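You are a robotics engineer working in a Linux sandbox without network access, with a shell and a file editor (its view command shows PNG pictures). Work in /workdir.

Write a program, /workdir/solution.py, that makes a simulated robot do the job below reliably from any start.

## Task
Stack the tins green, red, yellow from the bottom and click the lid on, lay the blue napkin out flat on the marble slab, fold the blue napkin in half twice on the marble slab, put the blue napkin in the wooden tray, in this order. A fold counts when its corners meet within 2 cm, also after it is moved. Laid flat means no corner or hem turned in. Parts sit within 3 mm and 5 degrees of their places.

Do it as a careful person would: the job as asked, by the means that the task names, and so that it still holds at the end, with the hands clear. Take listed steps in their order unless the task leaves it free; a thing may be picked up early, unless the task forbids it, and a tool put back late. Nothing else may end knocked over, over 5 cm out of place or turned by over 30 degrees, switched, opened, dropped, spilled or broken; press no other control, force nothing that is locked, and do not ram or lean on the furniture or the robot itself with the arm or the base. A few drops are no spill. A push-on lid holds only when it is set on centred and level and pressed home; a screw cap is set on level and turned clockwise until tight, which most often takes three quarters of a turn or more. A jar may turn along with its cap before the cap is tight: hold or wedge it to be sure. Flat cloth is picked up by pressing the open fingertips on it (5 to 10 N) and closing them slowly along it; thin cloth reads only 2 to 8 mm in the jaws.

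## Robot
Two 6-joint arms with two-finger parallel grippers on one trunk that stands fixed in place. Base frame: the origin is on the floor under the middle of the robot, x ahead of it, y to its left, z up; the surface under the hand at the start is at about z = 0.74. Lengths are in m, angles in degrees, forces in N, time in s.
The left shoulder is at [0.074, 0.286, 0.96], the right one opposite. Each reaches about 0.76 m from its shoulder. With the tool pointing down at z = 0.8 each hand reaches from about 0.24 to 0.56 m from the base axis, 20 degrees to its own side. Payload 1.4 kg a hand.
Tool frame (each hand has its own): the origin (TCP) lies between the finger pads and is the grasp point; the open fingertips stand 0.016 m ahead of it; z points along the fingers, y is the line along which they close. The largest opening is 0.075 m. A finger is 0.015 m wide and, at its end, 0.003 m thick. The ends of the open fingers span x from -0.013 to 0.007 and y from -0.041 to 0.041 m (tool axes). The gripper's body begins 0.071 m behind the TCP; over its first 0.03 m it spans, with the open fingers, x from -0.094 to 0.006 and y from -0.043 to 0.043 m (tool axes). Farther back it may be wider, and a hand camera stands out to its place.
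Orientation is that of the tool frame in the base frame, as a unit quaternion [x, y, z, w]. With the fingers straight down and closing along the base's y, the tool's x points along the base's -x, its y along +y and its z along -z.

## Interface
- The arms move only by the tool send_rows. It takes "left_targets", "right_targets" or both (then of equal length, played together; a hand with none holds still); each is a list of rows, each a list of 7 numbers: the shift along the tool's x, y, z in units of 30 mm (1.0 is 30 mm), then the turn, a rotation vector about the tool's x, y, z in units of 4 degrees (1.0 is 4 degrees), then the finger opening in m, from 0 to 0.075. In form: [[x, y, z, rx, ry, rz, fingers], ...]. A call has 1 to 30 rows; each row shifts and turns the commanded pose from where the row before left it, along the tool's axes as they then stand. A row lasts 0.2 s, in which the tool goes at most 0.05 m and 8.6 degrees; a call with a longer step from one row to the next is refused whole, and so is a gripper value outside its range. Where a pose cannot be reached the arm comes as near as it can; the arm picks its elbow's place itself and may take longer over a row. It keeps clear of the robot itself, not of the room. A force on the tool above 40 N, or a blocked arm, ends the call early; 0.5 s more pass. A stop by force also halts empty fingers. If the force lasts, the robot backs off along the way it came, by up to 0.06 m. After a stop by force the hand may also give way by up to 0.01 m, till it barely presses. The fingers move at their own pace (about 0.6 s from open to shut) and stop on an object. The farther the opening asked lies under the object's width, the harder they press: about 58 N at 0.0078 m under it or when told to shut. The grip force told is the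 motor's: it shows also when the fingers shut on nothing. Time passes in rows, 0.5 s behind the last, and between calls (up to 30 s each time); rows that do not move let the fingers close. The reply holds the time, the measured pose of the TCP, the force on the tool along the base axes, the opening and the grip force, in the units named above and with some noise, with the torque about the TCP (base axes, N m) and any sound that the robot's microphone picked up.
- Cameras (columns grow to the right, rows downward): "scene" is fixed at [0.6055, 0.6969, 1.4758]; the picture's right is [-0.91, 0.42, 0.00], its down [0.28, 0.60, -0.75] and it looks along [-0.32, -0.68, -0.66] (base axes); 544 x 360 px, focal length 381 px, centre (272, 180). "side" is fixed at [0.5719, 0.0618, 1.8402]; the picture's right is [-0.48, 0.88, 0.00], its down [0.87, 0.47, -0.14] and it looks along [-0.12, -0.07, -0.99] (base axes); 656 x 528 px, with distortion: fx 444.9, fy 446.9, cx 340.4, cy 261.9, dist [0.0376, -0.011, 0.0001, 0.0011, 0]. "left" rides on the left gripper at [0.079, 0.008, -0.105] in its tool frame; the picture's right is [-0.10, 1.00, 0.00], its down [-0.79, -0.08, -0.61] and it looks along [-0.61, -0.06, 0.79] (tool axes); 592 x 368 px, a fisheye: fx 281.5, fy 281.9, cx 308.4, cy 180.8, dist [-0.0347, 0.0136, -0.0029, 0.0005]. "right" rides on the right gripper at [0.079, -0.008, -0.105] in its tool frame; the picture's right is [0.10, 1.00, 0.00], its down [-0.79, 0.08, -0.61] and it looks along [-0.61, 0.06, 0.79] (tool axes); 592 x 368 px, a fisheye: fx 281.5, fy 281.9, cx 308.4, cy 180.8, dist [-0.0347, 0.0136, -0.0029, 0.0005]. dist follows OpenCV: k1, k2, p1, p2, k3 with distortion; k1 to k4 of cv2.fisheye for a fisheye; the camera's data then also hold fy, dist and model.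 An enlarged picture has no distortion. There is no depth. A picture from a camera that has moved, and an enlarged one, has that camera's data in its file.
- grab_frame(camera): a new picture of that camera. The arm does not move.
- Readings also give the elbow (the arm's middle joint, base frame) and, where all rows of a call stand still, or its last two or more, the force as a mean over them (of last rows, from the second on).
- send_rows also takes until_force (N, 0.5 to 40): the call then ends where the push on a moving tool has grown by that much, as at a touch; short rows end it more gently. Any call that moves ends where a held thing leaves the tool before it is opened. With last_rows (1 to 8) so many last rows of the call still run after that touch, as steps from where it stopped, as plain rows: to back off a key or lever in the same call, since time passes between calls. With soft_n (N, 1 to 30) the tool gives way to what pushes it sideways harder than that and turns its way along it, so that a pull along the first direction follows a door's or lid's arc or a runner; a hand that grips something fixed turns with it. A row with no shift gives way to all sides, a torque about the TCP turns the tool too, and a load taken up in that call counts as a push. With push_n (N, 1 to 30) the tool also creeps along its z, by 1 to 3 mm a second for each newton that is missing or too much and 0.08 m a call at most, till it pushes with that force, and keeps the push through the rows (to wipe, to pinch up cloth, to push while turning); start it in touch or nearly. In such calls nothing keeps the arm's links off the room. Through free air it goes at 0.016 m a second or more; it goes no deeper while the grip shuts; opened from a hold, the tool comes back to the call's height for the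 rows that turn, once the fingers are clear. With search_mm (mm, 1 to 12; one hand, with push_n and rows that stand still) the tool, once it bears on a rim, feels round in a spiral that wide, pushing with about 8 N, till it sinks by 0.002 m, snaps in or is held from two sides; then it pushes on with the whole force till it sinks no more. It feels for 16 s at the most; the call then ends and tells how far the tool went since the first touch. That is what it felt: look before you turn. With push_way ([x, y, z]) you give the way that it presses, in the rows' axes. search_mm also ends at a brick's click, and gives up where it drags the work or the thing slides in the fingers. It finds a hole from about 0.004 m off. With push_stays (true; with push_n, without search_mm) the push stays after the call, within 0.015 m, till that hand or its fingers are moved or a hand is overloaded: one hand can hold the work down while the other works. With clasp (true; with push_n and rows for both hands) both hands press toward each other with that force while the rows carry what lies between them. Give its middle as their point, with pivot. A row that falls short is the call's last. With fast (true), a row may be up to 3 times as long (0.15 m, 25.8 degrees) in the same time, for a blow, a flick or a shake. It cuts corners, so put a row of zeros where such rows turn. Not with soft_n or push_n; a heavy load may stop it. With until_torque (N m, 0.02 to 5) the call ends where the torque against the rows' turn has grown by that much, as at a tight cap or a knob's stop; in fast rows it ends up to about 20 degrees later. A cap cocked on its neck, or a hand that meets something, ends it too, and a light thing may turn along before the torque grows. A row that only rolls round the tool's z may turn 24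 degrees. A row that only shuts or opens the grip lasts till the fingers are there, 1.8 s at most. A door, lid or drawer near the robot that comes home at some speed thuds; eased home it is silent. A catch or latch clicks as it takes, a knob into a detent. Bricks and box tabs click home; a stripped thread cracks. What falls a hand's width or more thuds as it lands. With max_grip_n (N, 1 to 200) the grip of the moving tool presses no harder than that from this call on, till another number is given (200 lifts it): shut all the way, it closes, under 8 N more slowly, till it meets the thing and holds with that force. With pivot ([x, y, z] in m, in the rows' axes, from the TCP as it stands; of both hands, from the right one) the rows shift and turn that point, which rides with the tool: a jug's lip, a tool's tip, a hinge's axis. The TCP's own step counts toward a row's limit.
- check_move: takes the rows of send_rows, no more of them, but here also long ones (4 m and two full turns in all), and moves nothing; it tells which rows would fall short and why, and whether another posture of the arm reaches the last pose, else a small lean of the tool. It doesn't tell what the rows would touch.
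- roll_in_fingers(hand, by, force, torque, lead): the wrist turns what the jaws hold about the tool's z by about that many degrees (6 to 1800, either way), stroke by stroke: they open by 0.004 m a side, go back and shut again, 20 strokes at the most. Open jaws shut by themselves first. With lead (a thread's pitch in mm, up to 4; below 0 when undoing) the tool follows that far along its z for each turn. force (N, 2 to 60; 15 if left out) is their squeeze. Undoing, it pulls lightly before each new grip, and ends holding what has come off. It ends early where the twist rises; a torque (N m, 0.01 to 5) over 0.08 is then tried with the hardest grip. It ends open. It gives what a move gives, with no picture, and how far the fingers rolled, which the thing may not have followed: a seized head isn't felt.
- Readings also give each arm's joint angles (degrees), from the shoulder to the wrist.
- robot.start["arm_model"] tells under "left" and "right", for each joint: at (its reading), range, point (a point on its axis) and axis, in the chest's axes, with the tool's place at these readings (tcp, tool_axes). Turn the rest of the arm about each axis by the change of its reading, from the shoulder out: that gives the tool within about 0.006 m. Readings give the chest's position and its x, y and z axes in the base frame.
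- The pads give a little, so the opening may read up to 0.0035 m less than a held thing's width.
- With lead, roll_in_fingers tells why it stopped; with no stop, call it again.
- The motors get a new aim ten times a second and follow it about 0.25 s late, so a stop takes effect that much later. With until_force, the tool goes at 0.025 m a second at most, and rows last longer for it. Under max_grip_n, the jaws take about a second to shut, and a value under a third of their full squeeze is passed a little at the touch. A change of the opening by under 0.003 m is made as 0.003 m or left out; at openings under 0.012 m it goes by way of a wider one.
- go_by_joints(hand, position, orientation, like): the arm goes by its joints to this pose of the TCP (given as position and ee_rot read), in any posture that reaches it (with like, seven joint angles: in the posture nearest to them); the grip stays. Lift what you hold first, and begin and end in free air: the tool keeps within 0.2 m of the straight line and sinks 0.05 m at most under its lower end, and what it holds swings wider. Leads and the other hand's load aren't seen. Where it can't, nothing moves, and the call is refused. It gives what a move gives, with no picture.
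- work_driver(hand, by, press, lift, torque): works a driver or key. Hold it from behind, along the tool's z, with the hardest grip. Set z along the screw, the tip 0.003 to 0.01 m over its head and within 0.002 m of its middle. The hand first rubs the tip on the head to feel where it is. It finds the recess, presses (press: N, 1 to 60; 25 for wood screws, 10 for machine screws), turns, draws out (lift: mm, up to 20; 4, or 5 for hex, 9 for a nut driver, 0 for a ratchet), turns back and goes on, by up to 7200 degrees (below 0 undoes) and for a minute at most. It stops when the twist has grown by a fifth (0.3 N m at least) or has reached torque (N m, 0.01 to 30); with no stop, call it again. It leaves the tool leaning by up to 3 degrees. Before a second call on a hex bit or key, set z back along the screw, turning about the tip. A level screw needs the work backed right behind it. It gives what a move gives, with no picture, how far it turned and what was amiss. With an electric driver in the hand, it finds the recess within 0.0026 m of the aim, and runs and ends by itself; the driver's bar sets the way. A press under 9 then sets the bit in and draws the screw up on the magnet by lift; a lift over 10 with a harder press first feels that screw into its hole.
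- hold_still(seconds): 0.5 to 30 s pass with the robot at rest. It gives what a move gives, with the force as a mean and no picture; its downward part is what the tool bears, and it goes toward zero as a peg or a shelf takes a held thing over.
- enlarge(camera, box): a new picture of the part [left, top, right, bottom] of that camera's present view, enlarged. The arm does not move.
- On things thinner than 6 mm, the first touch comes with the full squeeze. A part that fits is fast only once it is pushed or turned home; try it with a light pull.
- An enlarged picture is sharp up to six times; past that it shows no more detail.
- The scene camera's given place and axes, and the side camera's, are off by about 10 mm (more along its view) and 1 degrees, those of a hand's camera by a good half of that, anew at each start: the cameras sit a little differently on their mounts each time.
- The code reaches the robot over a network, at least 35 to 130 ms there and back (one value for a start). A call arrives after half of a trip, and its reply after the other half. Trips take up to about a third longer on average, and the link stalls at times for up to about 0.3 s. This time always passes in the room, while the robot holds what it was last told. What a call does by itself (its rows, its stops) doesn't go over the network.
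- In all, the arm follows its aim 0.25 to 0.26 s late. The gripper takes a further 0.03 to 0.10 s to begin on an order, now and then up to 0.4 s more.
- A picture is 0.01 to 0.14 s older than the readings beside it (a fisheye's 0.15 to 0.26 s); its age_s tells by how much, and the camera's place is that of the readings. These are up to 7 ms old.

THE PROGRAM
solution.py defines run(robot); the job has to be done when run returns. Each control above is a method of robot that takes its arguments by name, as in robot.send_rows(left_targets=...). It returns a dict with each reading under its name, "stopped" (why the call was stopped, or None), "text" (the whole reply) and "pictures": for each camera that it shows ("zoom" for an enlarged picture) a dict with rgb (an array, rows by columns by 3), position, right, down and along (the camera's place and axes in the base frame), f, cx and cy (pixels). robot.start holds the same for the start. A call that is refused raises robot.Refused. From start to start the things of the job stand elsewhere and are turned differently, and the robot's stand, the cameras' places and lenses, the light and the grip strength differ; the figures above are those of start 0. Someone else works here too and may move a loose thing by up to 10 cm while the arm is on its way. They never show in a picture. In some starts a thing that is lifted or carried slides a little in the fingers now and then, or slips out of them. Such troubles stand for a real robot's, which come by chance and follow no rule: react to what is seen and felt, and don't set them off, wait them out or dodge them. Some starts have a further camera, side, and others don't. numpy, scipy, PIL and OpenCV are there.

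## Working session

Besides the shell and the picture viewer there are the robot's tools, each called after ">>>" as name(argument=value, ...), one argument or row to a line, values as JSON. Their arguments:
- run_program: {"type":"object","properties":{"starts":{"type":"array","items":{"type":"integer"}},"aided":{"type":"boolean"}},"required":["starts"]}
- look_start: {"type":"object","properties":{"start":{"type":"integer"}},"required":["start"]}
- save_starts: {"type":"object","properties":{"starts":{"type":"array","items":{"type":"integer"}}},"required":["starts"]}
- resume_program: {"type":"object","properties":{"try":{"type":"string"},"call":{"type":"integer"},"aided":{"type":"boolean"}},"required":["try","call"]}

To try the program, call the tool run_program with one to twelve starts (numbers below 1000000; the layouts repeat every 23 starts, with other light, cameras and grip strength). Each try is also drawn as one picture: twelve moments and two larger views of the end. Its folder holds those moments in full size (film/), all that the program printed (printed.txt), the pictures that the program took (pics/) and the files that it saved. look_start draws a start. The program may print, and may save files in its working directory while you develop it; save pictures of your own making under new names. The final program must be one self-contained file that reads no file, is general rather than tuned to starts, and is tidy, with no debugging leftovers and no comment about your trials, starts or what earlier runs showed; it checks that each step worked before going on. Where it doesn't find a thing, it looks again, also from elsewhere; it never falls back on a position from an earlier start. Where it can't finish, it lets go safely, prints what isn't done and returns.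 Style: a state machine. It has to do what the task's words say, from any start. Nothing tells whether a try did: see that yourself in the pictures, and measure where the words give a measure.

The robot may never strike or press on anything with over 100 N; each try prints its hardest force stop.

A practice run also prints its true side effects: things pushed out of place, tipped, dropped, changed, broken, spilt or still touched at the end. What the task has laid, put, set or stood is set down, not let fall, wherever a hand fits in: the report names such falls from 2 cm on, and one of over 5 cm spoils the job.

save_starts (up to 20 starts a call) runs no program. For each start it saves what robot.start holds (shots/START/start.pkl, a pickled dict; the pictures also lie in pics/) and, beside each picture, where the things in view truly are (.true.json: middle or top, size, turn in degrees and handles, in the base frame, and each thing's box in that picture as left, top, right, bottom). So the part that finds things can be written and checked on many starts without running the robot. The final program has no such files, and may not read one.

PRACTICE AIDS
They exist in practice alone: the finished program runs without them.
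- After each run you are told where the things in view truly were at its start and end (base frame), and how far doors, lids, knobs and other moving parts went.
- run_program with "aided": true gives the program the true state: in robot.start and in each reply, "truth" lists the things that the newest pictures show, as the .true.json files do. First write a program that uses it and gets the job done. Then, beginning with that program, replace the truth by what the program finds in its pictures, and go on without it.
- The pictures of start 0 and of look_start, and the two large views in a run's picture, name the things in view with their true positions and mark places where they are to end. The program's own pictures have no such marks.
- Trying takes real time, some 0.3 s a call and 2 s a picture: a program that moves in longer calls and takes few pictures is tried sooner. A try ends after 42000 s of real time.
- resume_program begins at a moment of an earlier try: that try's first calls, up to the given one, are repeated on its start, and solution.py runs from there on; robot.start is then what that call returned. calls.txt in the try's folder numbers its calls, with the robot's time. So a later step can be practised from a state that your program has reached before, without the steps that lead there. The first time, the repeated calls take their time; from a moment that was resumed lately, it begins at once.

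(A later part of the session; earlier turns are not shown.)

```bash
cd /workdir && ls -la . src dev exp && cat src/a_geometry.py
```

```text
.:
total 84
drwxr-xr-x 11 agent agent  4096 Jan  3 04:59 .
drwxr-xr-x 22 root  root   4096 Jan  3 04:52 ..
drwxr-xr-x  2 agent agent  4096 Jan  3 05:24 __pycache__
drwxr-xr-x  2 agent agent  4096 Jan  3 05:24 dev
drwxr-xr-x  2 agent agent  4096 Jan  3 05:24 exp
drwxr-xr-x  2 agent agent  4096 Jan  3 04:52 pics
drwxr-xr-x 15 agent agent  4096 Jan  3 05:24 runs
drwxr-xr-x 42 agent agent  4096 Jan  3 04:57 shots
-rw-r--r--  1 agent agent 40421 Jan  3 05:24 solution.py
drwxr-xr-x  2 agent agent  4096 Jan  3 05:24 src
drwxr-xr-x  3 agent agent  4096 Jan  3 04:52 start0
drwxr-xr-x  2 agent agent  4096 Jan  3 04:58 view

dev:
total 1572
drwxr-xr-x  2 agent agent    4096 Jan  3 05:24 .
drwxr-xr-x 11 agent agent    4096 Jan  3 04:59 ..
-rw-r--r--  1 agent agent 1550224 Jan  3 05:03 cal1.pkl
-rw-r--r--  1 agent agent     950 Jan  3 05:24 cal1.py
-rw-r--r--  1 agent agent    1970 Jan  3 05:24 cal2.py
-rw-r--r--  1 agent agent    2105 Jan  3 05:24 hooks.py
-rw-r--r--  1 agent agent    1532 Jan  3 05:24 id2.py
-rwxr-xr-x  1 agent agent     298 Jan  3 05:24 m.py
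-rwxr-xr-x  1 agent agent      83 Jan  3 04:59 mkexp.sh
-rw-r--r--  1 agent agent    1221 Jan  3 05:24 mont.py
-rwxr-xr-x  1 agent agent     849 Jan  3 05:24 show.py
-rw-r--r--  1 agent agent     631 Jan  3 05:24 summ.py
-rw-r--r--  1 agent agent     984 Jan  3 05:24 t_kin.py
-rw-r--r--  1 agent agent     343 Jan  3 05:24 v1.py
-rw-r--r--  1 agent agent     653 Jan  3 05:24 v2.py

exp:
total 60
drwxr-xr-x  2 agent agent 4096 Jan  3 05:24 .
drwxr-xr-x 11 agent agent 4096 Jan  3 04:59 ..
-rw-r--r--  1 agent agent 1406 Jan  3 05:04 c1.py
-rw-r--r--  1 agent agent  650 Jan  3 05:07 c2.py
-rw-r--r--  1 agent agent 1181 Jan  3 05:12 c3.py
-rw-r--r--  1 agent agent 1051 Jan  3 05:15 c4.py
-rw-r--r--  1 agent agent 1670 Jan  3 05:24 cal3.py
-rw-r--r--  1 agent agent 1422 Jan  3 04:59 calib.py
-rw-r--r--  1 agent agent 5631 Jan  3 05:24 geom0.py
-rw-r--r--  1 agent agent 2000 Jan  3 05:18 ident.py
-rw-r--r--  1 agent agent 6116 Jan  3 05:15 lib0.py
-rw-r--r--  1 agent agent 4597 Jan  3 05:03 view0.py

src:
total 48
drwxr-xr-x  2 agent agent  4096 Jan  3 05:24 .
drwxr-xr-x 11 agent agent  4096 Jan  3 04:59 ..
-rw-r--r--  1 agent agent  8641 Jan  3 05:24 a_geometry.py
-rw-r--r--  1 agent agent  7758 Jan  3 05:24 b_view.py
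-rw-r--r--  1 agent agent 20247 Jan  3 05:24 c_rig.py
"""Stacks and closes a tiffin, then spreads a napkin, folds it twice and puts it in the tray.

Everything is measured with the hand cameras. The marble slab serves as the target against
which the arms are calibrated, and as the reference in every later picture.
"""
import itertools
from dataclasses import dataclass

import cv2
import numpy as np
from scipy import ndimage
from scipy.optimize import least_squares
from scipy.spatial.transform import Rotation

HANDS = ("left", "right")
UP = np.array([0.0, 0.0, 1.0])
FINGERS_DOWN = np.diag([-1.0, 1.0, -1.0])

TABLE_HEIGHT = 0.74
SLAB_SIDE, SLAB_THICKNESS = 0.37, 0.01

JAW_OPEN = 0.075
TIP_AHEAD = 0.016
JOINT_STIFFNESS = np.array([75.0, 75.0, 75.0, 10.0, 10.0, 10.0])


class Setback(Exception):
    """A step did not work out; the job may look again and retry."""


# ---------------------------------------------------------------- geometry

def norm(v):
    return np.linalg.norm(v, axis=-1)


def unit(v):
    v = np.asarray(v, float)
    return v / np.maximum(norm(v), 1e-12)[..., None]


def turn(rotvec):
    rotvec = np.array(rotvec, float)
    return Rotation.from_rotvec(rotvec.reshape(-1, 3)).as_matrix().reshape(rotvec.shape + (3,))


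def rotvec_of(matrix):
    return Rotation.from_matrix(matrix).as_rotvec()


def turn_onto(a, b):
    """The smallest rotation that takes direction a to direction b."""
    a, b = unit(a), unit(b)
    axis = np.cross(a, b)
    return turn(unit(axis) * np.arctan2(norm(axis), a @ b))


def pose(axes, origin):
    origin = np.asarray(origin, float)
    result = np.zeros(np.broadcast_shapes(np.shape(axes)[:-2], origin.shape[:-1]) + (4, 4))
    result[..., :3, :3], result[..., :3, 3], result[..., 3, 3] = axes, origin, 1
    return result


def small_pose(six):
    return pose(turn(six[3:6]), six[:3])


def inverse(frame):
    back = np.swapaxes(frame[..., :3, :3], -1, -2)
    return pose(back, -(back @ frame[..., :3, 3:])[..., 0])


def apply(frame, points):
    """Points given in a frame, in its parent's axes; a stack of frames gives a stack of point lists."""
    origin = frame[:3, 3] if frame.ndim == 2 else frame[..., None, :3, 3]
    return np.asarray(points, float) @ np.swapaxes(frame[..., :3, :3], -1, -2) + origin


def shifted(frame, shift):
    return pose(frame[..., :3, :3], frame[..., :3, 3] + shift)


def blend(a, b, shares):
    shares = np.asarray(shares)[..., None]
    axes = a[:3, :3] @ turn(shares * rotvec_of(a[:3, :3].T @ b[:3, :3]))
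    return pose(axes, a[:3, 3] + shares * (b[:3, 3] - a[:3, 3]))


def gap(a, b):
    """Distance (m) and angle (degrees) between two poses."""
    step = inverse(a) @ b
    return norm(step[..., :3, 3]), np.degrees(norm(rotvec_of(step[..., :3, :3])))


def at_height(xy, z):
    xy = np.asarray(xy, float)[..., :2]
    return np.concatenate([xy, np.broadcast_to(z, xy.shape[:-1])[..., None]], axis=-1)


def level(v):
    return at_height(v, 0.0)


def heading(angle):
    return np.stack([np.cos(angle), np.sin(angle), np.zeros_like(angle, float)], axis=-1)


def bearing(v):
    return np.arctan2(v[..., 1], v[..., 0])


def wrap(angle, period=2 * np.pi):
    return (angle + period / 2) % period - period / 2


def yawed(angle):
    return turn(np.asarray(angle)[..., None] * UP)


def ring(centre, radius, count=12):
    return centre + radius * heading(np.arange(count) * 2 * np.pi / count)


def combinations(*ranges):
    return [axis.ravel() for axis in np.meshgrid(*ranges, indexing="ij")]


def hand_pose(tip, yaw, tilt, towards=None):
    """Fingers down at tip, the camera facing yaw, then tilted to point towards a bearing (yaw if none)."""
    axis = np.cross(heading(yaw if towards is None else towards), UP)
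    return pose(turn(axis * np.asarray(tilt)[..., None]) @ yawed(yaw) @ FINGERS_DOWN, tip)


@dataclass
class Square:
    """A level square, given by the middle of its top."""
    centre: np.ndarray
    yaw: float
    side: float

    def outward(self, index):
        return heading(self.yaw + np.asarray(index) * np.pi / 2)

    def outline(self, per_side=1):
        sides, shares = combinations(np.arange(4), np.linspace(-1, 1, per_side, endpoint=False))
        return self.centre + self.side / 2 * (self.outward(sides) + shares[:, None] * self.outward(sides + 1))

    def beyond(self, points):
        """How far points lie outside of the square, seen from above."""
        return np.abs((points - self.centre) @ self.outward([0, 1]).T).max(-1) - self.side / 2


# ---------------------------------------------------------------- arm kinematics

class Chain:
    """One arm up to the point between its fingertips: a turret, three parallel hinges, a yaw and a roll."""

    def __init__(self, model, chest):
        used = [i for i, axis in enumerate(model["axis"]) if norm(axis) > 0.5]
        self.home = np.radians(model["at"])[used]
        self.limits = np.radians(model["range"])[used]
        self.points = apply(chest, model["point"])[used]
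        self.axes = unit(np.array(model["axis"])[used] @ chest[:3, :3].T)
        tool_axes = turn(rotvec_of(np.array(model["tool_axes"]).T))
        self.tool = chest @ pose(tool_axes, model["tcp"] + TIP_AHEAD * tool_axes[:, 2])
        self.foot = self.points[0]
        along = np.linalg.lstsq(np.c_[self.axes[4], -self.axes[5]], self.points[5] - self.points[4], rcond=None)[0]
        self.points[4] = self.points[5] = self.points[5] + along[1] * self.axes[5]
        self.wrist_in_tool = apply(inverse(self.tool), self.points[5])
        outward = unit(np.cross(self.axes[1], UP))
        outward *= np.sign(outward @ (self.points[3] - self.foot))
        flat = np.c_[(self.points - self.foot) @ outward, self.points[:, 2]]
        self.shoulder = flat[1]
        self.lengths = norm(np.diff(flat[1:5], axis=0))
        hinge, last_link = np.cross(outward, UP), unit(self.points[4] - self.points[3])
        natural = [UP, hinge, hinge, hinge, np.cross(last_link, hinge), self.tool[:3, 2]]
        self.signs = np.sign(np.sum(self.axes * natural, axis=1))
        self.zero = self.home - self.signs * self._natural_angles(self.tool)[0]

    def links(self, angles):
        """The motion of each link from its home place."""
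        turns = turn(self.axes * (angles - self.home)[..., None])
        steps = pose(turns, self.points - (turns @ self.points[..., None])[..., 0])
        return np.stack(list(itertools.accumulate(np.moveaxis(steps, -3, 0), np.matmul)), axis=-3)

    def forward(self, angles):
        return self.links(angles)[..., 5, :, :] @ self.tool

    def joints(self, angles):
        """A point on each joint's axis, and the axes."""
        links = self.links(angles)
        turns = links[..., :3, :3]
        return (turns @ self.points[..., None])[..., 0] + links[..., :3, 3], (turns @ self.axes[..., None])[..., 0]

    def torques(self, angles, point, force):
        """The joint torques that exert a force at a point of the hand."""
        points, axes = self.joints(angles)
        return np.sum(np.cross(point[..., None, :] - points, force) * axes, -1)

    def _natural_angles(self, tool):
        x_axis, z_axis = tool[..., :3, 0], tool[..., :3, 2]
        wrist = tool[..., :3, :3] @ self.wrist_in_tool + tool[..., :3, 3]
        swing = bearing(wrist - self.foot)
        outward = heading(swing)
        hinge = np.cross(outward, UP)
        pitch = np.arctan2(z_axis[..., 2], np.sum(z_axis * outward, -1))
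        yaw = np.arcsin(np.clip(np.sum(z_axis * hinge, -1), -1, 1))
        yaw_axis = unit(np.cross(z_axis, hinge))
        roll = np.arctan2(np.sum(np.cross(yaw_axis, x_axis) * z_axis, -1), np.sum(yaw_axis * x_axis, -1))
        upper, fore, last = self.lengths
        reach = norm((wrist - self.foot)[..., :2]) - last * np.cos(pitch) - self.shoulder[0]
        rise = wrist[..., 2] - last * np.sin(pitch) - self.shoulder[1]
        cosine = (reach ** 2 + rise ** 2 - upper ** 2 - fore ** 2) / (2 * upper * fore)
        bend = -np.arccos(np.clip(cosine, -1, 1))
        lift = np.arctan2(rise, reach) - np.arctan2(fore * np.sin(bend), upper + fore * np.cos(bend))
        return np.stack([swing, lift, bend, wrap(pitch - lift - bend), yaw, roll], -1), cosine

    def solve(self, tool):
        """Joint angles for tool poses, and the degrees left to the nearest limit or to a straight elbow."""
        natural, cosine = self._natural_angles(tool)
        angles = self.zero + self.signs * natural
        room = np.minimum(angles - self.limits[:, 0], self.limits[:, 1] - angles).min(-1)
        elbow_room = -natural[..., 2] - np.radians(12) - 3 * np.maximum(cosine - 1, 0)
        return angles, np.degrees(np.minimum(room, elbow_room))
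```

```bash
cd /workdir && cat src/b_view.py
```

```text
# ---------------------------------------------------------------- pictures

class View:
    """A picture with its lens and the pose from which it was taken."""

    def __init__(self, picture):
        self.rgb = np.asarray(picture["rgb"], np.float32)
        self.size = np.array(self.rgb.shape[1::-1])
        self.focal = np.array([picture["f"], picture.get("fy", picture["f"])])
        self.centre = np.array([picture["cx"], picture["cy"]]) - 0.5
        self.fisheye = [*picture["dist"][::-1], 1] if picture.get("model") == "fisheye" else None
        axes = np.c_[picture["right"], picture["down"], picture["along"]]
        self.frame = pose(turn(rotvec_of(axes)), picture["position"])
        self.free = np.ones(self.rgb.shape[:2], np.uint8)

    @property
    def eye(self):
        return self.frame[:3, 3]

    def pixels(self, local):
        if self.fisheye is None:
            return local[..., :2] / np.maximum(local[..., 2:], 1e-3) * self.focal + self.centre
        angle = np.arctan2(norm(local[..., :2]), local[..., 2])
        bent = angle * np.polyval(self.fisheye, angle ** 2)
        return unit(local[..., :2]) * bent[..., None] * self.focal + self.centre

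    def project(self, points):
        return self.pixels(apply(inverse(self.frame), points))

    def rays(self, pixels):
        """Directions in the camera's axes."""
        plane = (np.asarray(pixels, float) - self.centre) / self.focal
        if self.fisheye is None:
            return unit(at_height(plane, 1.0))
        angles = np.linspace(0, 1.5, 400)
        angle = np.interp(norm(plane), angles * np.polyval(self.fisheye, angles ** 2), angles)
        return at_height(unit(plane) * np.sin(angle)[..., None], np.cos(angle))

    def read(self, pixels, image=None):
        image = self.rgb if image is None else image
        places = np.clip(pixels, -9, 3e4).astype(np.float32).reshape(-1, pixels.shape[-2], 2)
        return cv2.remap(image, places, None, cv2.INTER_LINEAR).reshape(pixels.shape[:-1] + image.shape[2:])

    def sample(self, points, image=None):
        return self.read(self.project(points), image)

    def shows(self, points):
        return self.sample(points, self.free) > 0

    def cover(self, points):
        """Marks what lies behind the convex body with these corners as hidden."""
        local = apply(inverse(self.frame), points)
        local = local[local[:, 2] > 0.01]
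        if len(local) > 2:
            cv2.fillConvexPoly(self.free, cv2.convexHull(self.pixels(local).round().astype(np.int32)), 0)


class Plan:
    """A square grid on a level plane, for looking at pictures from above."""

    def __init__(self, centre, reach, cell):
        self.cell = cell
        self.origin = np.asarray(centre) - [reach, reach, 0]
        count = int(round(2 * reach / cell)) + 1
        self.points = self.place(np.dstack(np.meshgrid(np.arange(count), np.arange(count))))

    def place(self, cells):
        return self.origin + level(np.asarray(cells) * self.cell)

    def cells(self, points):
        return (points - self.origin)[..., :2] / self.cell

    def best(self, score):
        return self.points[np.unravel_index(np.argmax(score), score.shape)]


def peak_offset(before, peak, after):
    """Where the parabola through three samples has its top, from the middle one."""
    return 0.5 * (before - after) / np.minimum(before - 2 * peak + after, -1e-9)


# ---------------------------------------------------------------- the slab and the fingertips

def looks_like_marble(rgb):
    red, green, blue = np.moveaxis(rgb, -1, 0)
    return (blue > 0.64 * red) & (blue < 1.1 * red) & (green > 105) & (green > 0.8 * red)


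def looks_like_wood(rgb):
    red, green, blue = np.moveaxis(rgb, -1, 0)
    return (blue < 0.62 * red) & (red > 70) & (green > 0.58 * red) & (green < 0.95 * red)


def find_slab(view):
    """The slab's rough place in a view, and how well a marble square on wood fits there."""
    plan = Plan([0.45, 0.0, TABLE_HEIGHT + SLAB_THICKNESS], 0.8, 0.008)
    rgb = view.sample(plan.points)
    votes = (looks_like_marble(rgb) * 1.0 - looks_like_wood(rgb)) * view.shows(plan.points)
    best = (-np.inf, None)
    for yaw in np.radians(np.arange(-45, 45, 3)):
        beyond = Square(np.zeros(3), yaw, SLAB_SIDE).beyond(Plan(np.zeros(3), 0.32, plan.cell).points)
        inside, around = beyond < 0, (beyond >= 0) & (beyond < 0.03)
        score = cv2.filter2D(votes, -1, (inside / inside.sum() - around / around.sum()) / 2)
        if score.max() > best[0]:
            best = (score.max(), Square(plan.best(score), yaw, SLAB_SIDE))
    return best


def slab_edges(view, slab, doubt):
    """Rays to the slab's top edges, sought within doubt (radians): rows of side number and direction."""
    found = [np.zeros((0, 4))]
    steps = np.arange(-2 * int(doubt * view.focal[0]) - 36, 2 * int(doubt * view.focal[0]) + 37) / 2
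    for side in range(4):
        out, along = slab.outward([side, side + 1])
        edge = slab.centre + slab.side * (out / 2 + np.linspace(-0.475, 0.475, 50)[:, None] * along)
        start = view.project(edge)
        across = unit(view.project(edge + 0.002 * along) - start)[:, ::-1] * [1, -1]
        across *= np.sign(np.sum(across * (view.project(edge + 0.002 * out) - start), 1))[:, None]
        scan = start[:, None] + across[:, None] * steps[:, None]
        rgb = view.read(scan)
        smooth = ndimage.uniform_filter1d(rgb, 8, axis=1)
        fall = -ndimage.gaussian_filter1d(rgb[..., 2], 1.6, axis=1, order=1)
        likely = ((fall > 4) & (fall > np.roll(fall, 1, 1)) & (fall >= np.roll(fall, -1, 1))
                  & np.roll(looks_like_marble(smooth), 8, 1) & np.roll(looks_like_wood(smooth), -26, 1)
                  & (ndimage.minimum_filter1d(view.read(scan, view.free), 25, axis=1) > 0))
        likely[:, :30] = likely[:, -30:] = False
        rows = np.flatnonzero(likely.any(1))
        if len(rows) < 8:
            continue
        at = np.argmax(fall * likely, 1)[rows]
        offset = steps[at] + peak_offset(fall[rows, at - 1], fall[rows, at], fall[rows, at + 1]) / 2
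        rays = view.rays(start[rows] + across[rows] * offset[:, None])
        first, second = np.triu_indices(len(rays), 4)
        in_line = np.abs(unit(np.cross(rays[first], rays[second])) @ rays.T) < 0.0015
        rays = rays[in_line[in_line.sum(1).argmax()]]
        if len(rays) >= 8:
            found.append(np.c_[np.full(len(rays), side), rays])
    return np.concatenate(found)


def edge_misfit(frame, edges, slab):
    """The angles by which edge rays from a camera pose miss the slab's edges, in units of their noise."""
    out, along = slab.outward(edges[:, 0]), slab.outward(edges[:, 0] + 1)
    normals = unit(np.cross(slab.centre + slab.side / 2 * out - frame[:3, 3], along))
    return np.sum(normals * (edges[:, 1:] @ frame[:3, :3].T), 1) / 0.002


def find_fingertips(view, expected):
    """Rays to the two dark fingertips seen against the slab near the expected pixels, or None."""
    grey = cv2.GaussianBlur(view.rgb.mean(2), (0, 0), 1.0)
    reach = int(0.09 * view.focal[0])
    tips = []
    for column, row in expected.round().astype(int):
        left, top = max(column - reach, 0), max(row - reach, 0)
        patch = grey[top:row + reach, left:column + reach]
        bright, dark = np.percentile(patch, [70, 2])
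        if dark > 0.6 * bright:
            return None
        labels, _ = ndimage.label(patch < (bright + dark) / 2)
        rows, columns = np.nonzero(labels == np.bincount(labels[-1], labels[-1] > 0).argmax())
        if rows.min() < 3:
            return None
        end = rows <= rows.min() + 0.008 * view.focal[0]
        tips.append([left + columns[end].mean(), top + rows.min() - 0.5])
    return view.rays(tips)
```

```bash
cd /workdir && cat src/c_rig.py
```

```text
# ---------------------------------------------------------------- the arms

HAND_BALLS = np.array([[0, 0, -0.014, 0.016], [-0.015, 0, -0.05, 0.035], [0.079, 0, -0.121, 0.025],
                       [-0.02, 0.025, -0.1, 0.035], [-0.02, -0.025, -0.1, 0.035],
                       [-0.07, 0.025, -0.11, 0.04], [-0.07, -0.025, -0.11, 0.04]])
ARM_RADII = np.r_[HAND_BALLS[:, 3], 0.065, 0.055, 0.045, 0.045, 0.055]
FINGER_SHAPE = np.array([[0.009, -0.002, 0.002], [0.009, 0.006, 0.002], [-0.008, -0.002, 0.002],
                         [-0.06, -0.002, -0.085], [0.004, -0.002, -0.085], [0.004, 0.03, -0.085]])
PALM_SHAPE = np.array(list(itertools.product((-0.094, 0.008), (-0.046, 0.046), (-0.08, -0.117))))


class Arm:
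    """One arm: its readings, what it was last told, and how its true pose differs from the read one."""

    # Spreads of the calibrated errors: joint zeros, sag per N m, camera mount, fingertips' place.
    SPREAD = np.r_[np.radians([1, 1, 1, 2.5, 2.5, 3.5]), np.radians([0.01, 0.15, 0.15, 0.7, 0.7, 0.7]),
                   [0.005] * 3, np.radians([0.5] * 3), [0.0015] * 3]
    PLAY = np.radians(0.3)

    def __init__(self, name, start):
        self.name = name
        chest = pose(np.array(start["chest axes"]).T, start["chest position"])
        self.chain = Chain(start["arm_model"][name], chest)
        self.lens = View(start["pictures"][name])
        self.mount = inverse(self.chain.tool) @ self.lens.frame
        self.errors = np.zeros(len(self.SPREAD))
        self.play = np.zeros(6)
        self.read(start)
        self.aim = self.angles
        self.jaw = self.opening

    def read(self, reply):
        axes = Rotation.from_quat(reply[self.name + "_ee_rot"]).as_matrix()
        self.angles = self.chain.solve(pose(axes, reply[self.name + "_position"] + TIP_AHEAD * axes[:, 2]))[0]
        self.opening = float(np.clip(reply[self.name + "_opening"], 0, JAW_OPEN))
        self.squeeze = reply[self.name + "_finger_force"]
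        self.force = np.array(reply.get(self.name + "_mean force", reply[self.name + "_wrist_force"]))

    def _bend(self, angles, errors):
        """True minus read joint angles."""
        hand = self.chain.forward(angles) @ np.array([-0.04, 0, -0.12, 1])
        return errors[:6] + errors[6:12] * self.chain.torques(angles, hand[..., :3], -10 * UP)

    def true_pose(self, angles, errors=None, play=None):
        errors = self.errors if errors is None else errors
        bent = angles + self._bend(angles, errors) + (self.play if play is None else play)
        return self.chain.forward(bent) @ pose(np.eye(3), errors[18:])

    def camera_in_hand(self, errors=None):
        errors = self.errors if errors is None else errors
        return shifted(self.mount @ small_pose(errors[12:18]), -errors[18:])

    def solve(self, target):
        """The joint readings at which the hand truly has a pose, and the degrees of room there."""
        angles, _ = self.chain.solve(target @ pose(np.eye(3), -self.errors[18:]))
        angles = angles - self._bend(angles, self.errors) - self.play
        return angles, np.minimum(self.chain.solve(self.chain.forward(angles))[1], self.chain.solve(target)[1] + 2)

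    @property
    def pose(self):
        return self.true_pose(self.angles)

    @property
    def tip(self):
        return self.pose[:3, 3]

    def outward(self, point):
        return bearing(point - self.chain.foot)

    def distance(self, point):
        return norm(level(point - self.chain.foot))

    def balls(self, angles):
        """The middles of balls with ARM_RADII that wrap hand and forearm."""
        points = self.chain.joints(angles)[0]
        shares = np.array([[0, 0, 1], [0, 1, 0], [1 / 3, 2 / 3, 0], [2 / 3, 1 / 3, 0], [1, 0, 0]])
        return np.concatenate([apply(self.true_pose(angles), HAND_BALLS[:, :3]), shares @ points[..., 2:5, :]], -2)

    def fingertips(self):
        """The ends of the fingers that the camera sees, in the hand's axes."""
        return np.array([[0.0058, side * (self.opening / 2 + 0.0015), 0] for side in (-1, 1)])


class Rig:
    """Both arms with their cameras, and what they have to keep clear of."""

    def __init__(self, robot):
        self.robot = robot
        self.arms = self.left, self.right = [Arm(name, robot.start) for name in HANDS]
        self.slab = None
        self.posts = {}
        self.sounds = ""

    def other(self, arm):
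        return self.right if arm is self.left else self.left

    @property
    def table(self):
        return TABLE_HEIGHT if self.slab is None else self.slab.centre[2] - SLAB_THICKNESS

    def on_surface(self, points):
        return at_height(points, self.table + SLAB_THICKNESS * (self.slab.beyond(level(points)) < 0))

    # ------------------------------------------------------------ keeping clear

    def clearance(self, arm, angles, ignore=(), other_angles=None):
        """The least distance of the arm from the table, the robot and the upright things in posts."""
        balls, other = arm.balls(angles), self.other(arm)
        others = other.balls(other.angles if other_angles is None else other_angles)
        joints, camera = arm.chain.joints(angles)[0], balls[..., 2, :]
        upper_arm = np.linspace(joints[..., 1, :], joints[..., 2, :], 5)
        trunk_top = arm.chain.foot + [0.08, 0, -0.02]
        gaps = [(balls[..., 2:, 2] - ARM_RADII[2:]).min(-1) - self.table,
                (norm(balls[..., None, :] - others[..., None, :, :]) - ARM_RADII[:, None] - ARM_RADII).min((-1, -2)),
                (norm(np.maximum(balls - trunk_top, 0)[..., ::2]) - ARM_RADII).min(-1),
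                norm(camera - upper_arm).min(0) - 0.09]
        for name, (top, radius) in self.posts.items():
            if name not in ignore:
                beside, above = norm(level(balls - top)) - radius, balls[..., 2] - top[2]
                gaps.append((np.hypot(np.maximum(beside, 0), np.maximum(above, 0)) - ARM_RADII).min(-1))
        return np.min(gaps, axis=0)

    def strain(self, arm, targets, ignore=(), other_angles=None):
        """A cost for poses: small in easy reach, infinite out of reach or too close to something."""
        angles, room = arm.solve(targets)
        clear = self.clearance(arm, angles, ignore, other_angles)
        cost = np.maximum(12 - room, 0) / 12 + np.maximum(0.025 - clear, 0) / 0.025
        return np.where((room > 2) & (clear > 0.004), cost, np.inf)

    # ------------------------------------------------------------ moving

    def note(self, reply):
        for arm in self.arms:
            arm.read(reply)
        self.sounds += " ".join(line for line in reply["text"].splitlines() if "click" in line)

    def wait(self, seconds=0.5):
        self.note(self.robot.hold_still(seconds=seconds))

    def send(self, tracks, jaws=None):
        """Plays one list of joint aims per arm, a row each."""
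        rows = {}
        for arm, track in tracks.items():
            poses = arm.chain.forward(np.array([arm.aim, *track])) @ pose(np.eye(3), -TIP_AHEAD * UP)
            steps = inverse(poses[:-1]) @ poses[1:]
            openings = np.broadcast_to((jaws or {}).get(arm, arm.jaw), len(track))
            rows[arm] = np.c_[steps[:, :3, 3] / 0.03, np.degrees(rotvec_of(steps[:, :3, :3])) / 4, openings]
        for first in range(0, len(track), 30):
            reply = self.robot.send_rows(**{arm.name + "_targets": rows[arm][first:first + 30].tolist() for arm in rows})
            self.note(reply)
            for arm, track in tracks.items():
                arm.aim, arm.jaw = track[:first + 30][-1], rows[arm][:first + 30][-1, 6]
            if reply["stopped"]:
                for arm in tracks:
                    arm.aim = arm.angles
                raise Setback(f"the arm was stopped: {reply['stopped']}")

    def swing(self, goals, pace=0.045):
        """Moves arms straight in joint space."""
        count = 1
        while True:
            tracks = {arm: np.linspace(arm.aim, goal, count + 1) for arm, goal in goals.items()}
            steps = [gap(arm.chain.forward(track[:-1]), arm.chain.forward(track[1:])) for arm, track in tracks.items()]
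            excess = max(max(way.max() / pace, angle.max() / 8) for way, angle in steps)
            if excess <= 1:
                return self.send({arm: track[1:] for arm, track in tracks.items()})
            count = int(np.ceil(count * excess))

    def follow(self, routes, pace=0.03):
        """Moves hands together along straight lines through lists of poses; pace is in metres a row."""
        routes = {arm: np.array([arm.pose, *route]) for arm, route in routes.items()}
        needs = [np.maximum(way / pace, angle / 7) for way, angle in (gap(r[:-1], r[1:]) for r in routes.values())]
        counts = np.maximum(np.ceil(np.max(needs, axis=0)), 1).astype(int)
        tracks = {}
        for arm, route in routes.items():
            poses = np.concatenate([blend(a, b, np.arange(1, n + 1) / n) for a, b, n in zip(route, route[1:], counts)])
            angles, room = arm.solve(poses)
            if room.min() < -12:
                raise Setback(f"the {arm.name} arm cannot follow its way")
            tracks[arm] = np.clip(angles, *arm.chain.limits.T)
        self.send(tracks)

    def go(self, arm, target, pace=0.03):
        self.follow({arm: [target]}, pace)

    def travel(self, arm, target, ignore=()):
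        """Takes an empty hand to a pose, by a detour if something is in the way."""
        goal = arm.solve(target)[0]
        need = min(0.02, self.clearance(arm, np.array([arm.angles, goal]), ignore).min() - 0.003)
        if self.clearance(arm, np.linspace(arm.angles, goal, 25), ignore).min() < need:
            middle = (arm.angles + goal) / 2
            vias = middle + np.random.default_rng(0).normal(size=(200, 6)) * np.linspace(0.1, 0.6, 200)[:, None]
            vias = vias[arm.chain.solve(arm.chain.forward(vias))[1] > 3]
            ways = np.concatenate([np.linspace(arm.angles, vias, 14), np.linspace(vias, goal, 14)])
            clear = self.clearance(arm, ways, ignore).min(0)
            if clear.max() < min(need, 0.003):
                raise Setback(f"no free way for the {arm.name} arm")
            self.swing({arm: vias[np.argmax(np.minimum(clear, need) - 0.002 * norm(vias - middle))]})
        self.swing({arm: goal})

    def settle(self, targets, within=0.001, tries=8):
        """Nudges the aims until the joints' friction and sag no longer keep the hands off their poses."""
        for _ in range(tries):
            aims = {}
            for arm, target in targets.items():
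                way, angle = gap(arm.pose, target)
                if way > within or angle > 1.0:
                    aims[arm] = arm.aim + np.clip(arm.solve(target)[0] - arm.angles, -0.03, 0.03)
            if not aims:
                break
            self.swing(aims)

    def set_jaws(self, openings):
        self.send({arm: [arm.aim] for arm in openings}, openings)

    def rest_pose(self, arm):
        side = np.sign(arm.chain.foot[1])
        return hand_pose(at_height(arm.chain.foot + 0.27 * heading(0.7 * side), 1.03), 0.7 * side, 0.4)

    def rest(self, arm):
        if gap(arm.pose, self.rest_pose(arm))[0] > 0.03:
            self.travel(arm, self.rest_pose(arm))

    # ------------------------------------------------------------ looking

    def sight(self, arm, poses, points):
        """Which points the camera would see, past its open fingers and the other arm, from hand poses."""
        cameras = poses @ arm.camera_in_hand()
        local = apply(inverse(cameras), points)
        across, down = np.moveaxis(local[..., :2] / np.maximum(local[..., 2:], 1e-3), -1, 0)
        past_fingers = (down < -0.16 + 0.7 * np.clip(np.abs(across) - 0.35, 0, 0.6)) | ((np.abs(across) < 0.18) & (down < 0.2))
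        other = self.other(arm)
        eyes = cameras[..., None, :3, 3]
        balls = other.balls(other.angles) - eyes
        rays = unit(points - eyes)
        along = np.maximum(rays @ np.swapaxes(balls, -1, -2), 0)
        past_arm = (norm(balls)[..., None, :] ** 2 - along ** 2 > ARM_RADII ** 2)[..., 1:].all(-1)
        return past_fingers & past_arm & (np.abs(across) < 1.0) & (down > -1.05)

    def lookouts(self, arm, middle, heights, count=6000):
        """Reachable, clear hand poses around a point, and their joint angles."""
        random = np.random.default_rng(0).uniform
        swing = arm.outward(middle) + random(-0.7, 0.7, count)
        tips = at_height(arm.chain.foot + random(0.15, 0.62, (count, 1)) * heading(swing), self.table + random(*heights, count))
        poses = hand_pose(tips, swing + random(-1.8, 1.8, count), random(0, 0.9, count), swing + random(-1.2, 1.2, count))
        poses = poses[arm.chain.solve(poses)[1] > 7]
        angles = arm.solve(poses)[0]
        clear = self.clearance(arm, angles) > 0.03
        return poses[clear], angles[clear]

    def go_look(self, arm, points, away_from=None):
        """Takes an open hand to where its camera looks steeply on the points, and returns that view."""
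        middle = points.mean(0)
        poses, angles = self.lookouts(arm, middle, (0.14, 0.45))
        eyes = (poses @ arm.camera_in_hand())[:, :3, 3]
        score = (4 * self.sight(arm, poses, points).mean(1) + 2 * unit(eyes[:, None] - points)[..., 2].mean(1)
                 - 0.05 * np.abs(angles - arm.angles).max(1))
        if away_from is not None:
            score += 3 * np.minimum(norm(eyes - away_from), 0.2)
        arm.jaw = JAW_OPEN
        self.travel(arm, poses[score.argmax()])
        return self.look(arm, points)

    def snapshot(self, arm, points):
        """An enlarged picture from a hand's camera that takes in the points, with the robot masked out."""
        lens = arm.lens
        lens.frame = arm.pose @ arm.camera_in_hand()
        pixels = np.clip(lens.project(points), [60, 0], lens.size - [60, 0])
        low = np.minimum(pixels.min(0), lens.size - 100)
        box = np.r_[low, np.maximum(pixels.max(0), low + [100, 40])]
        view = View(self.robot.enlarge(camera=arm.name, box=[int(v) for v in box])["pictures"]["zoom"])
        view.frame = lens.frame
        view.cover(apply(arm.pose, PALM_SHAPE))
        for side in (-1, 1):
            view.cover(apply(arm.pose, (FINGER_SHAPE + [0, arm.opening / 2, 0]) * [1, side, 1]))
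        other = self.other(arm)
        for middle, radius in zip(other.balls(other.angles), ARM_RADII):
            view.cover(middle + ring(0, radius) @ turn_onto(UP, middle - view.eye).T)
        return view

    def register(self, arm, view, spread, doubts):
        """Corrects a view's pose, and the arm's play with it, by the slab's edges; returns those edges."""
        def camera(play):
            return arm.true_pose(arm.angles, play=play) @ arm.camera_in_hand()

        for doubt in doubts:
            edges = slab_edges(view, self.slab, doubt)
            arm.play = least_squares(lambda play: np.r_[edge_misfit(camera(play), edges, self.slab), play / spread],
                                     np.zeros(6), loss="soft_l1", x_scale=0.01).x
            view.frame = camera(arm.play)
        return edges

    def look(self, arm, points):
        arm.play = np.zeros(6)
        view = self.snapshot(arm, points)
        self.register(arm, view, Arm.PLAY, [0.02])
        return view

    # ------------------------------------------------------------ calibrating

    def locate_slab(self):
        """Finds the slab roughly, from the hands' present places or else from others."""
        for swing in (None, 0.0, -0.6, 0.6):
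            if swing is not None:
                self.swing({arm: arm.solve(hand_pose(at_height(arm.chain.foot + 0.27 * heading(swing), 1.0), swing, 0.25))[0]
                            for arm in self.arms})
            cameras = HANDS + ("scene",)
            views = [View(self.robot.grab_frame(camera=name)["pictures"][name]) for name in cameras]
            score, slab = max((find_slab(view) for view in views), key=lambda found: found[0])
            if score > 0.45:
                self.slab = slab
                return
        raise Setback("the marble slab is not in sight")

    def measure_fingertips(self, arm):
        """Holds the open fingers in front of the slab and returns the rays to their tips."""
        poses, angles = self.lookouts(arm, self.slab.centre, (0.12, 0.2))
        eyes = (poses @ arm.camera_in_hand())[:, None, :3, 3]
        rays = unit(apply(poses, arm.fingertips()) - eyes)
        behind = eyes + rays * (self.slab.centre[2] - eyes[..., 2:]) / np.minimum(rays[..., 2:], -0.01)
        order = np.argsort(self.slab.beyond(behind).max(1) + 0.02 * np.abs(angles - arm.angles).max(1))
        for choice in order[:40:10]:
            self.travel(arm, poses[choice])
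            tips = apply(arm.pose, arm.fingertips())
            view = self.snapshot(arm, apply(arm.pose, ring(0, 0.058)))
            rays = find_fingertips(view, view.project(tips))
            if rays is not None:
                return rays, arm.fingertips()
        raise Setback(f"the {arm.name} fingertips cannot be made out")

    def sight_slab(self, arm, count=10):
        """Views the slab from postures that differ much; returns joint angles and edge rays for each."""
        outline = self.slab.outline(8)
        poses, angles = self.lookouts(arm, self.slab.centre, (0.12, 0.35))
        seen = self.sight(arm, poses, outline).mean(1)
        good = seen >= min(0.6, np.percentile(seen, 90))
        poses, angles, chosen = poses[good], angles[good], [seen[good].argmax()]
        weights = np.array([2, 2, 1.5, 2, 2, 0.7])
        while len(chosen) < count:
            chosen.append(norm((angles[:, None] - angles[chosen]) * weights).min(1).argmax())
        sightings = []
        while chosen:
            nearest = min(chosen, key=lambda i: np.abs(angles[i] - arm.angles).max())
            chosen.remove(nearest)
            self.travel(arm, poses[nearest])
            view = self.snapshot(arm, Square(self.slab.centre, self.slab.yaw, SLAB_SIDE + 0.08).outline(4))
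            edges = self.register(arm, view, 0.06, [0.13, 0.05, 0.012])
            arm.play = np.zeros(6)
            if len(set(edges[:, 0])) >= 3:
                sightings.append((arm.angles, edges))
        return sightings

    def calibrate(self):
        """Fits both arms' errors and the slab's place to views of the slab and of the fingertips."""
        sightings, tips = [], []
        for arm in self.arms:
            self.rest(self.other(arm))
            own = self.sight_slab(arm)
            if len(own) < 5:
                raise Setback(f"the {arm.name} camera saw too little of the slab")
            sightings += [(self.arms.index(arm), *sighting) for sighting in own]
            tips.append(self.measure_fingertips(arm))
        size = len(Arm.SPREAD)
        spread = np.r_[0.05, 0.05, 0.003, 0.1, Arm.SPREAD, Arm.SPREAD, [Arm.PLAY] * 6 * len(sightings)]

        def unpack(values):
            values = values * spread
            slab = Square(self.slab.centre + values[:3], self.slab.yaw + values[3], SLAB_SIDE)
            return slab, values[4:4 + 2 * size].reshape(2, size), values[4 + 2 * size:].reshape(-1, 6)

        def misfit(values):
            slab, errors, plays = unpack(values)
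            parts = []
            for index, (arm, (rays, points)) in enumerate(zip(self.arms, tips)):
                mount = arm.camera_in_hand(errors[index])
                parts.append((unit(apply(inverse(mount), points)) - rays).ravel() / 0.001)
                own = [i for i, sighting in enumerate(sightings) if sighting[0] == index]
                cameras = arm.true_pose(np.array([sightings[i][1] for i in own]), errors[index], plays[own]) @ mount
                parts += [edge_misfit(camera, sightings[i][2][::3], slab) * 1.7 for i, camera in zip(own, cameras)]
            return np.concatenate(parts + [values])

        fit = least_squares(misfit, np.zeros(len(spread)), loss="soft_l1", f_scale=2.0, max_nfev=25, ftol=1e-4)
        if np.median(np.abs(fit.fun)) > 1.0:
            raise Setback("the views of the slab do not agree")
        self.slab, errors, _ = unpack(fit.x)
        for arm, own in zip(self.arms, errors):
            arm.errors = own
```

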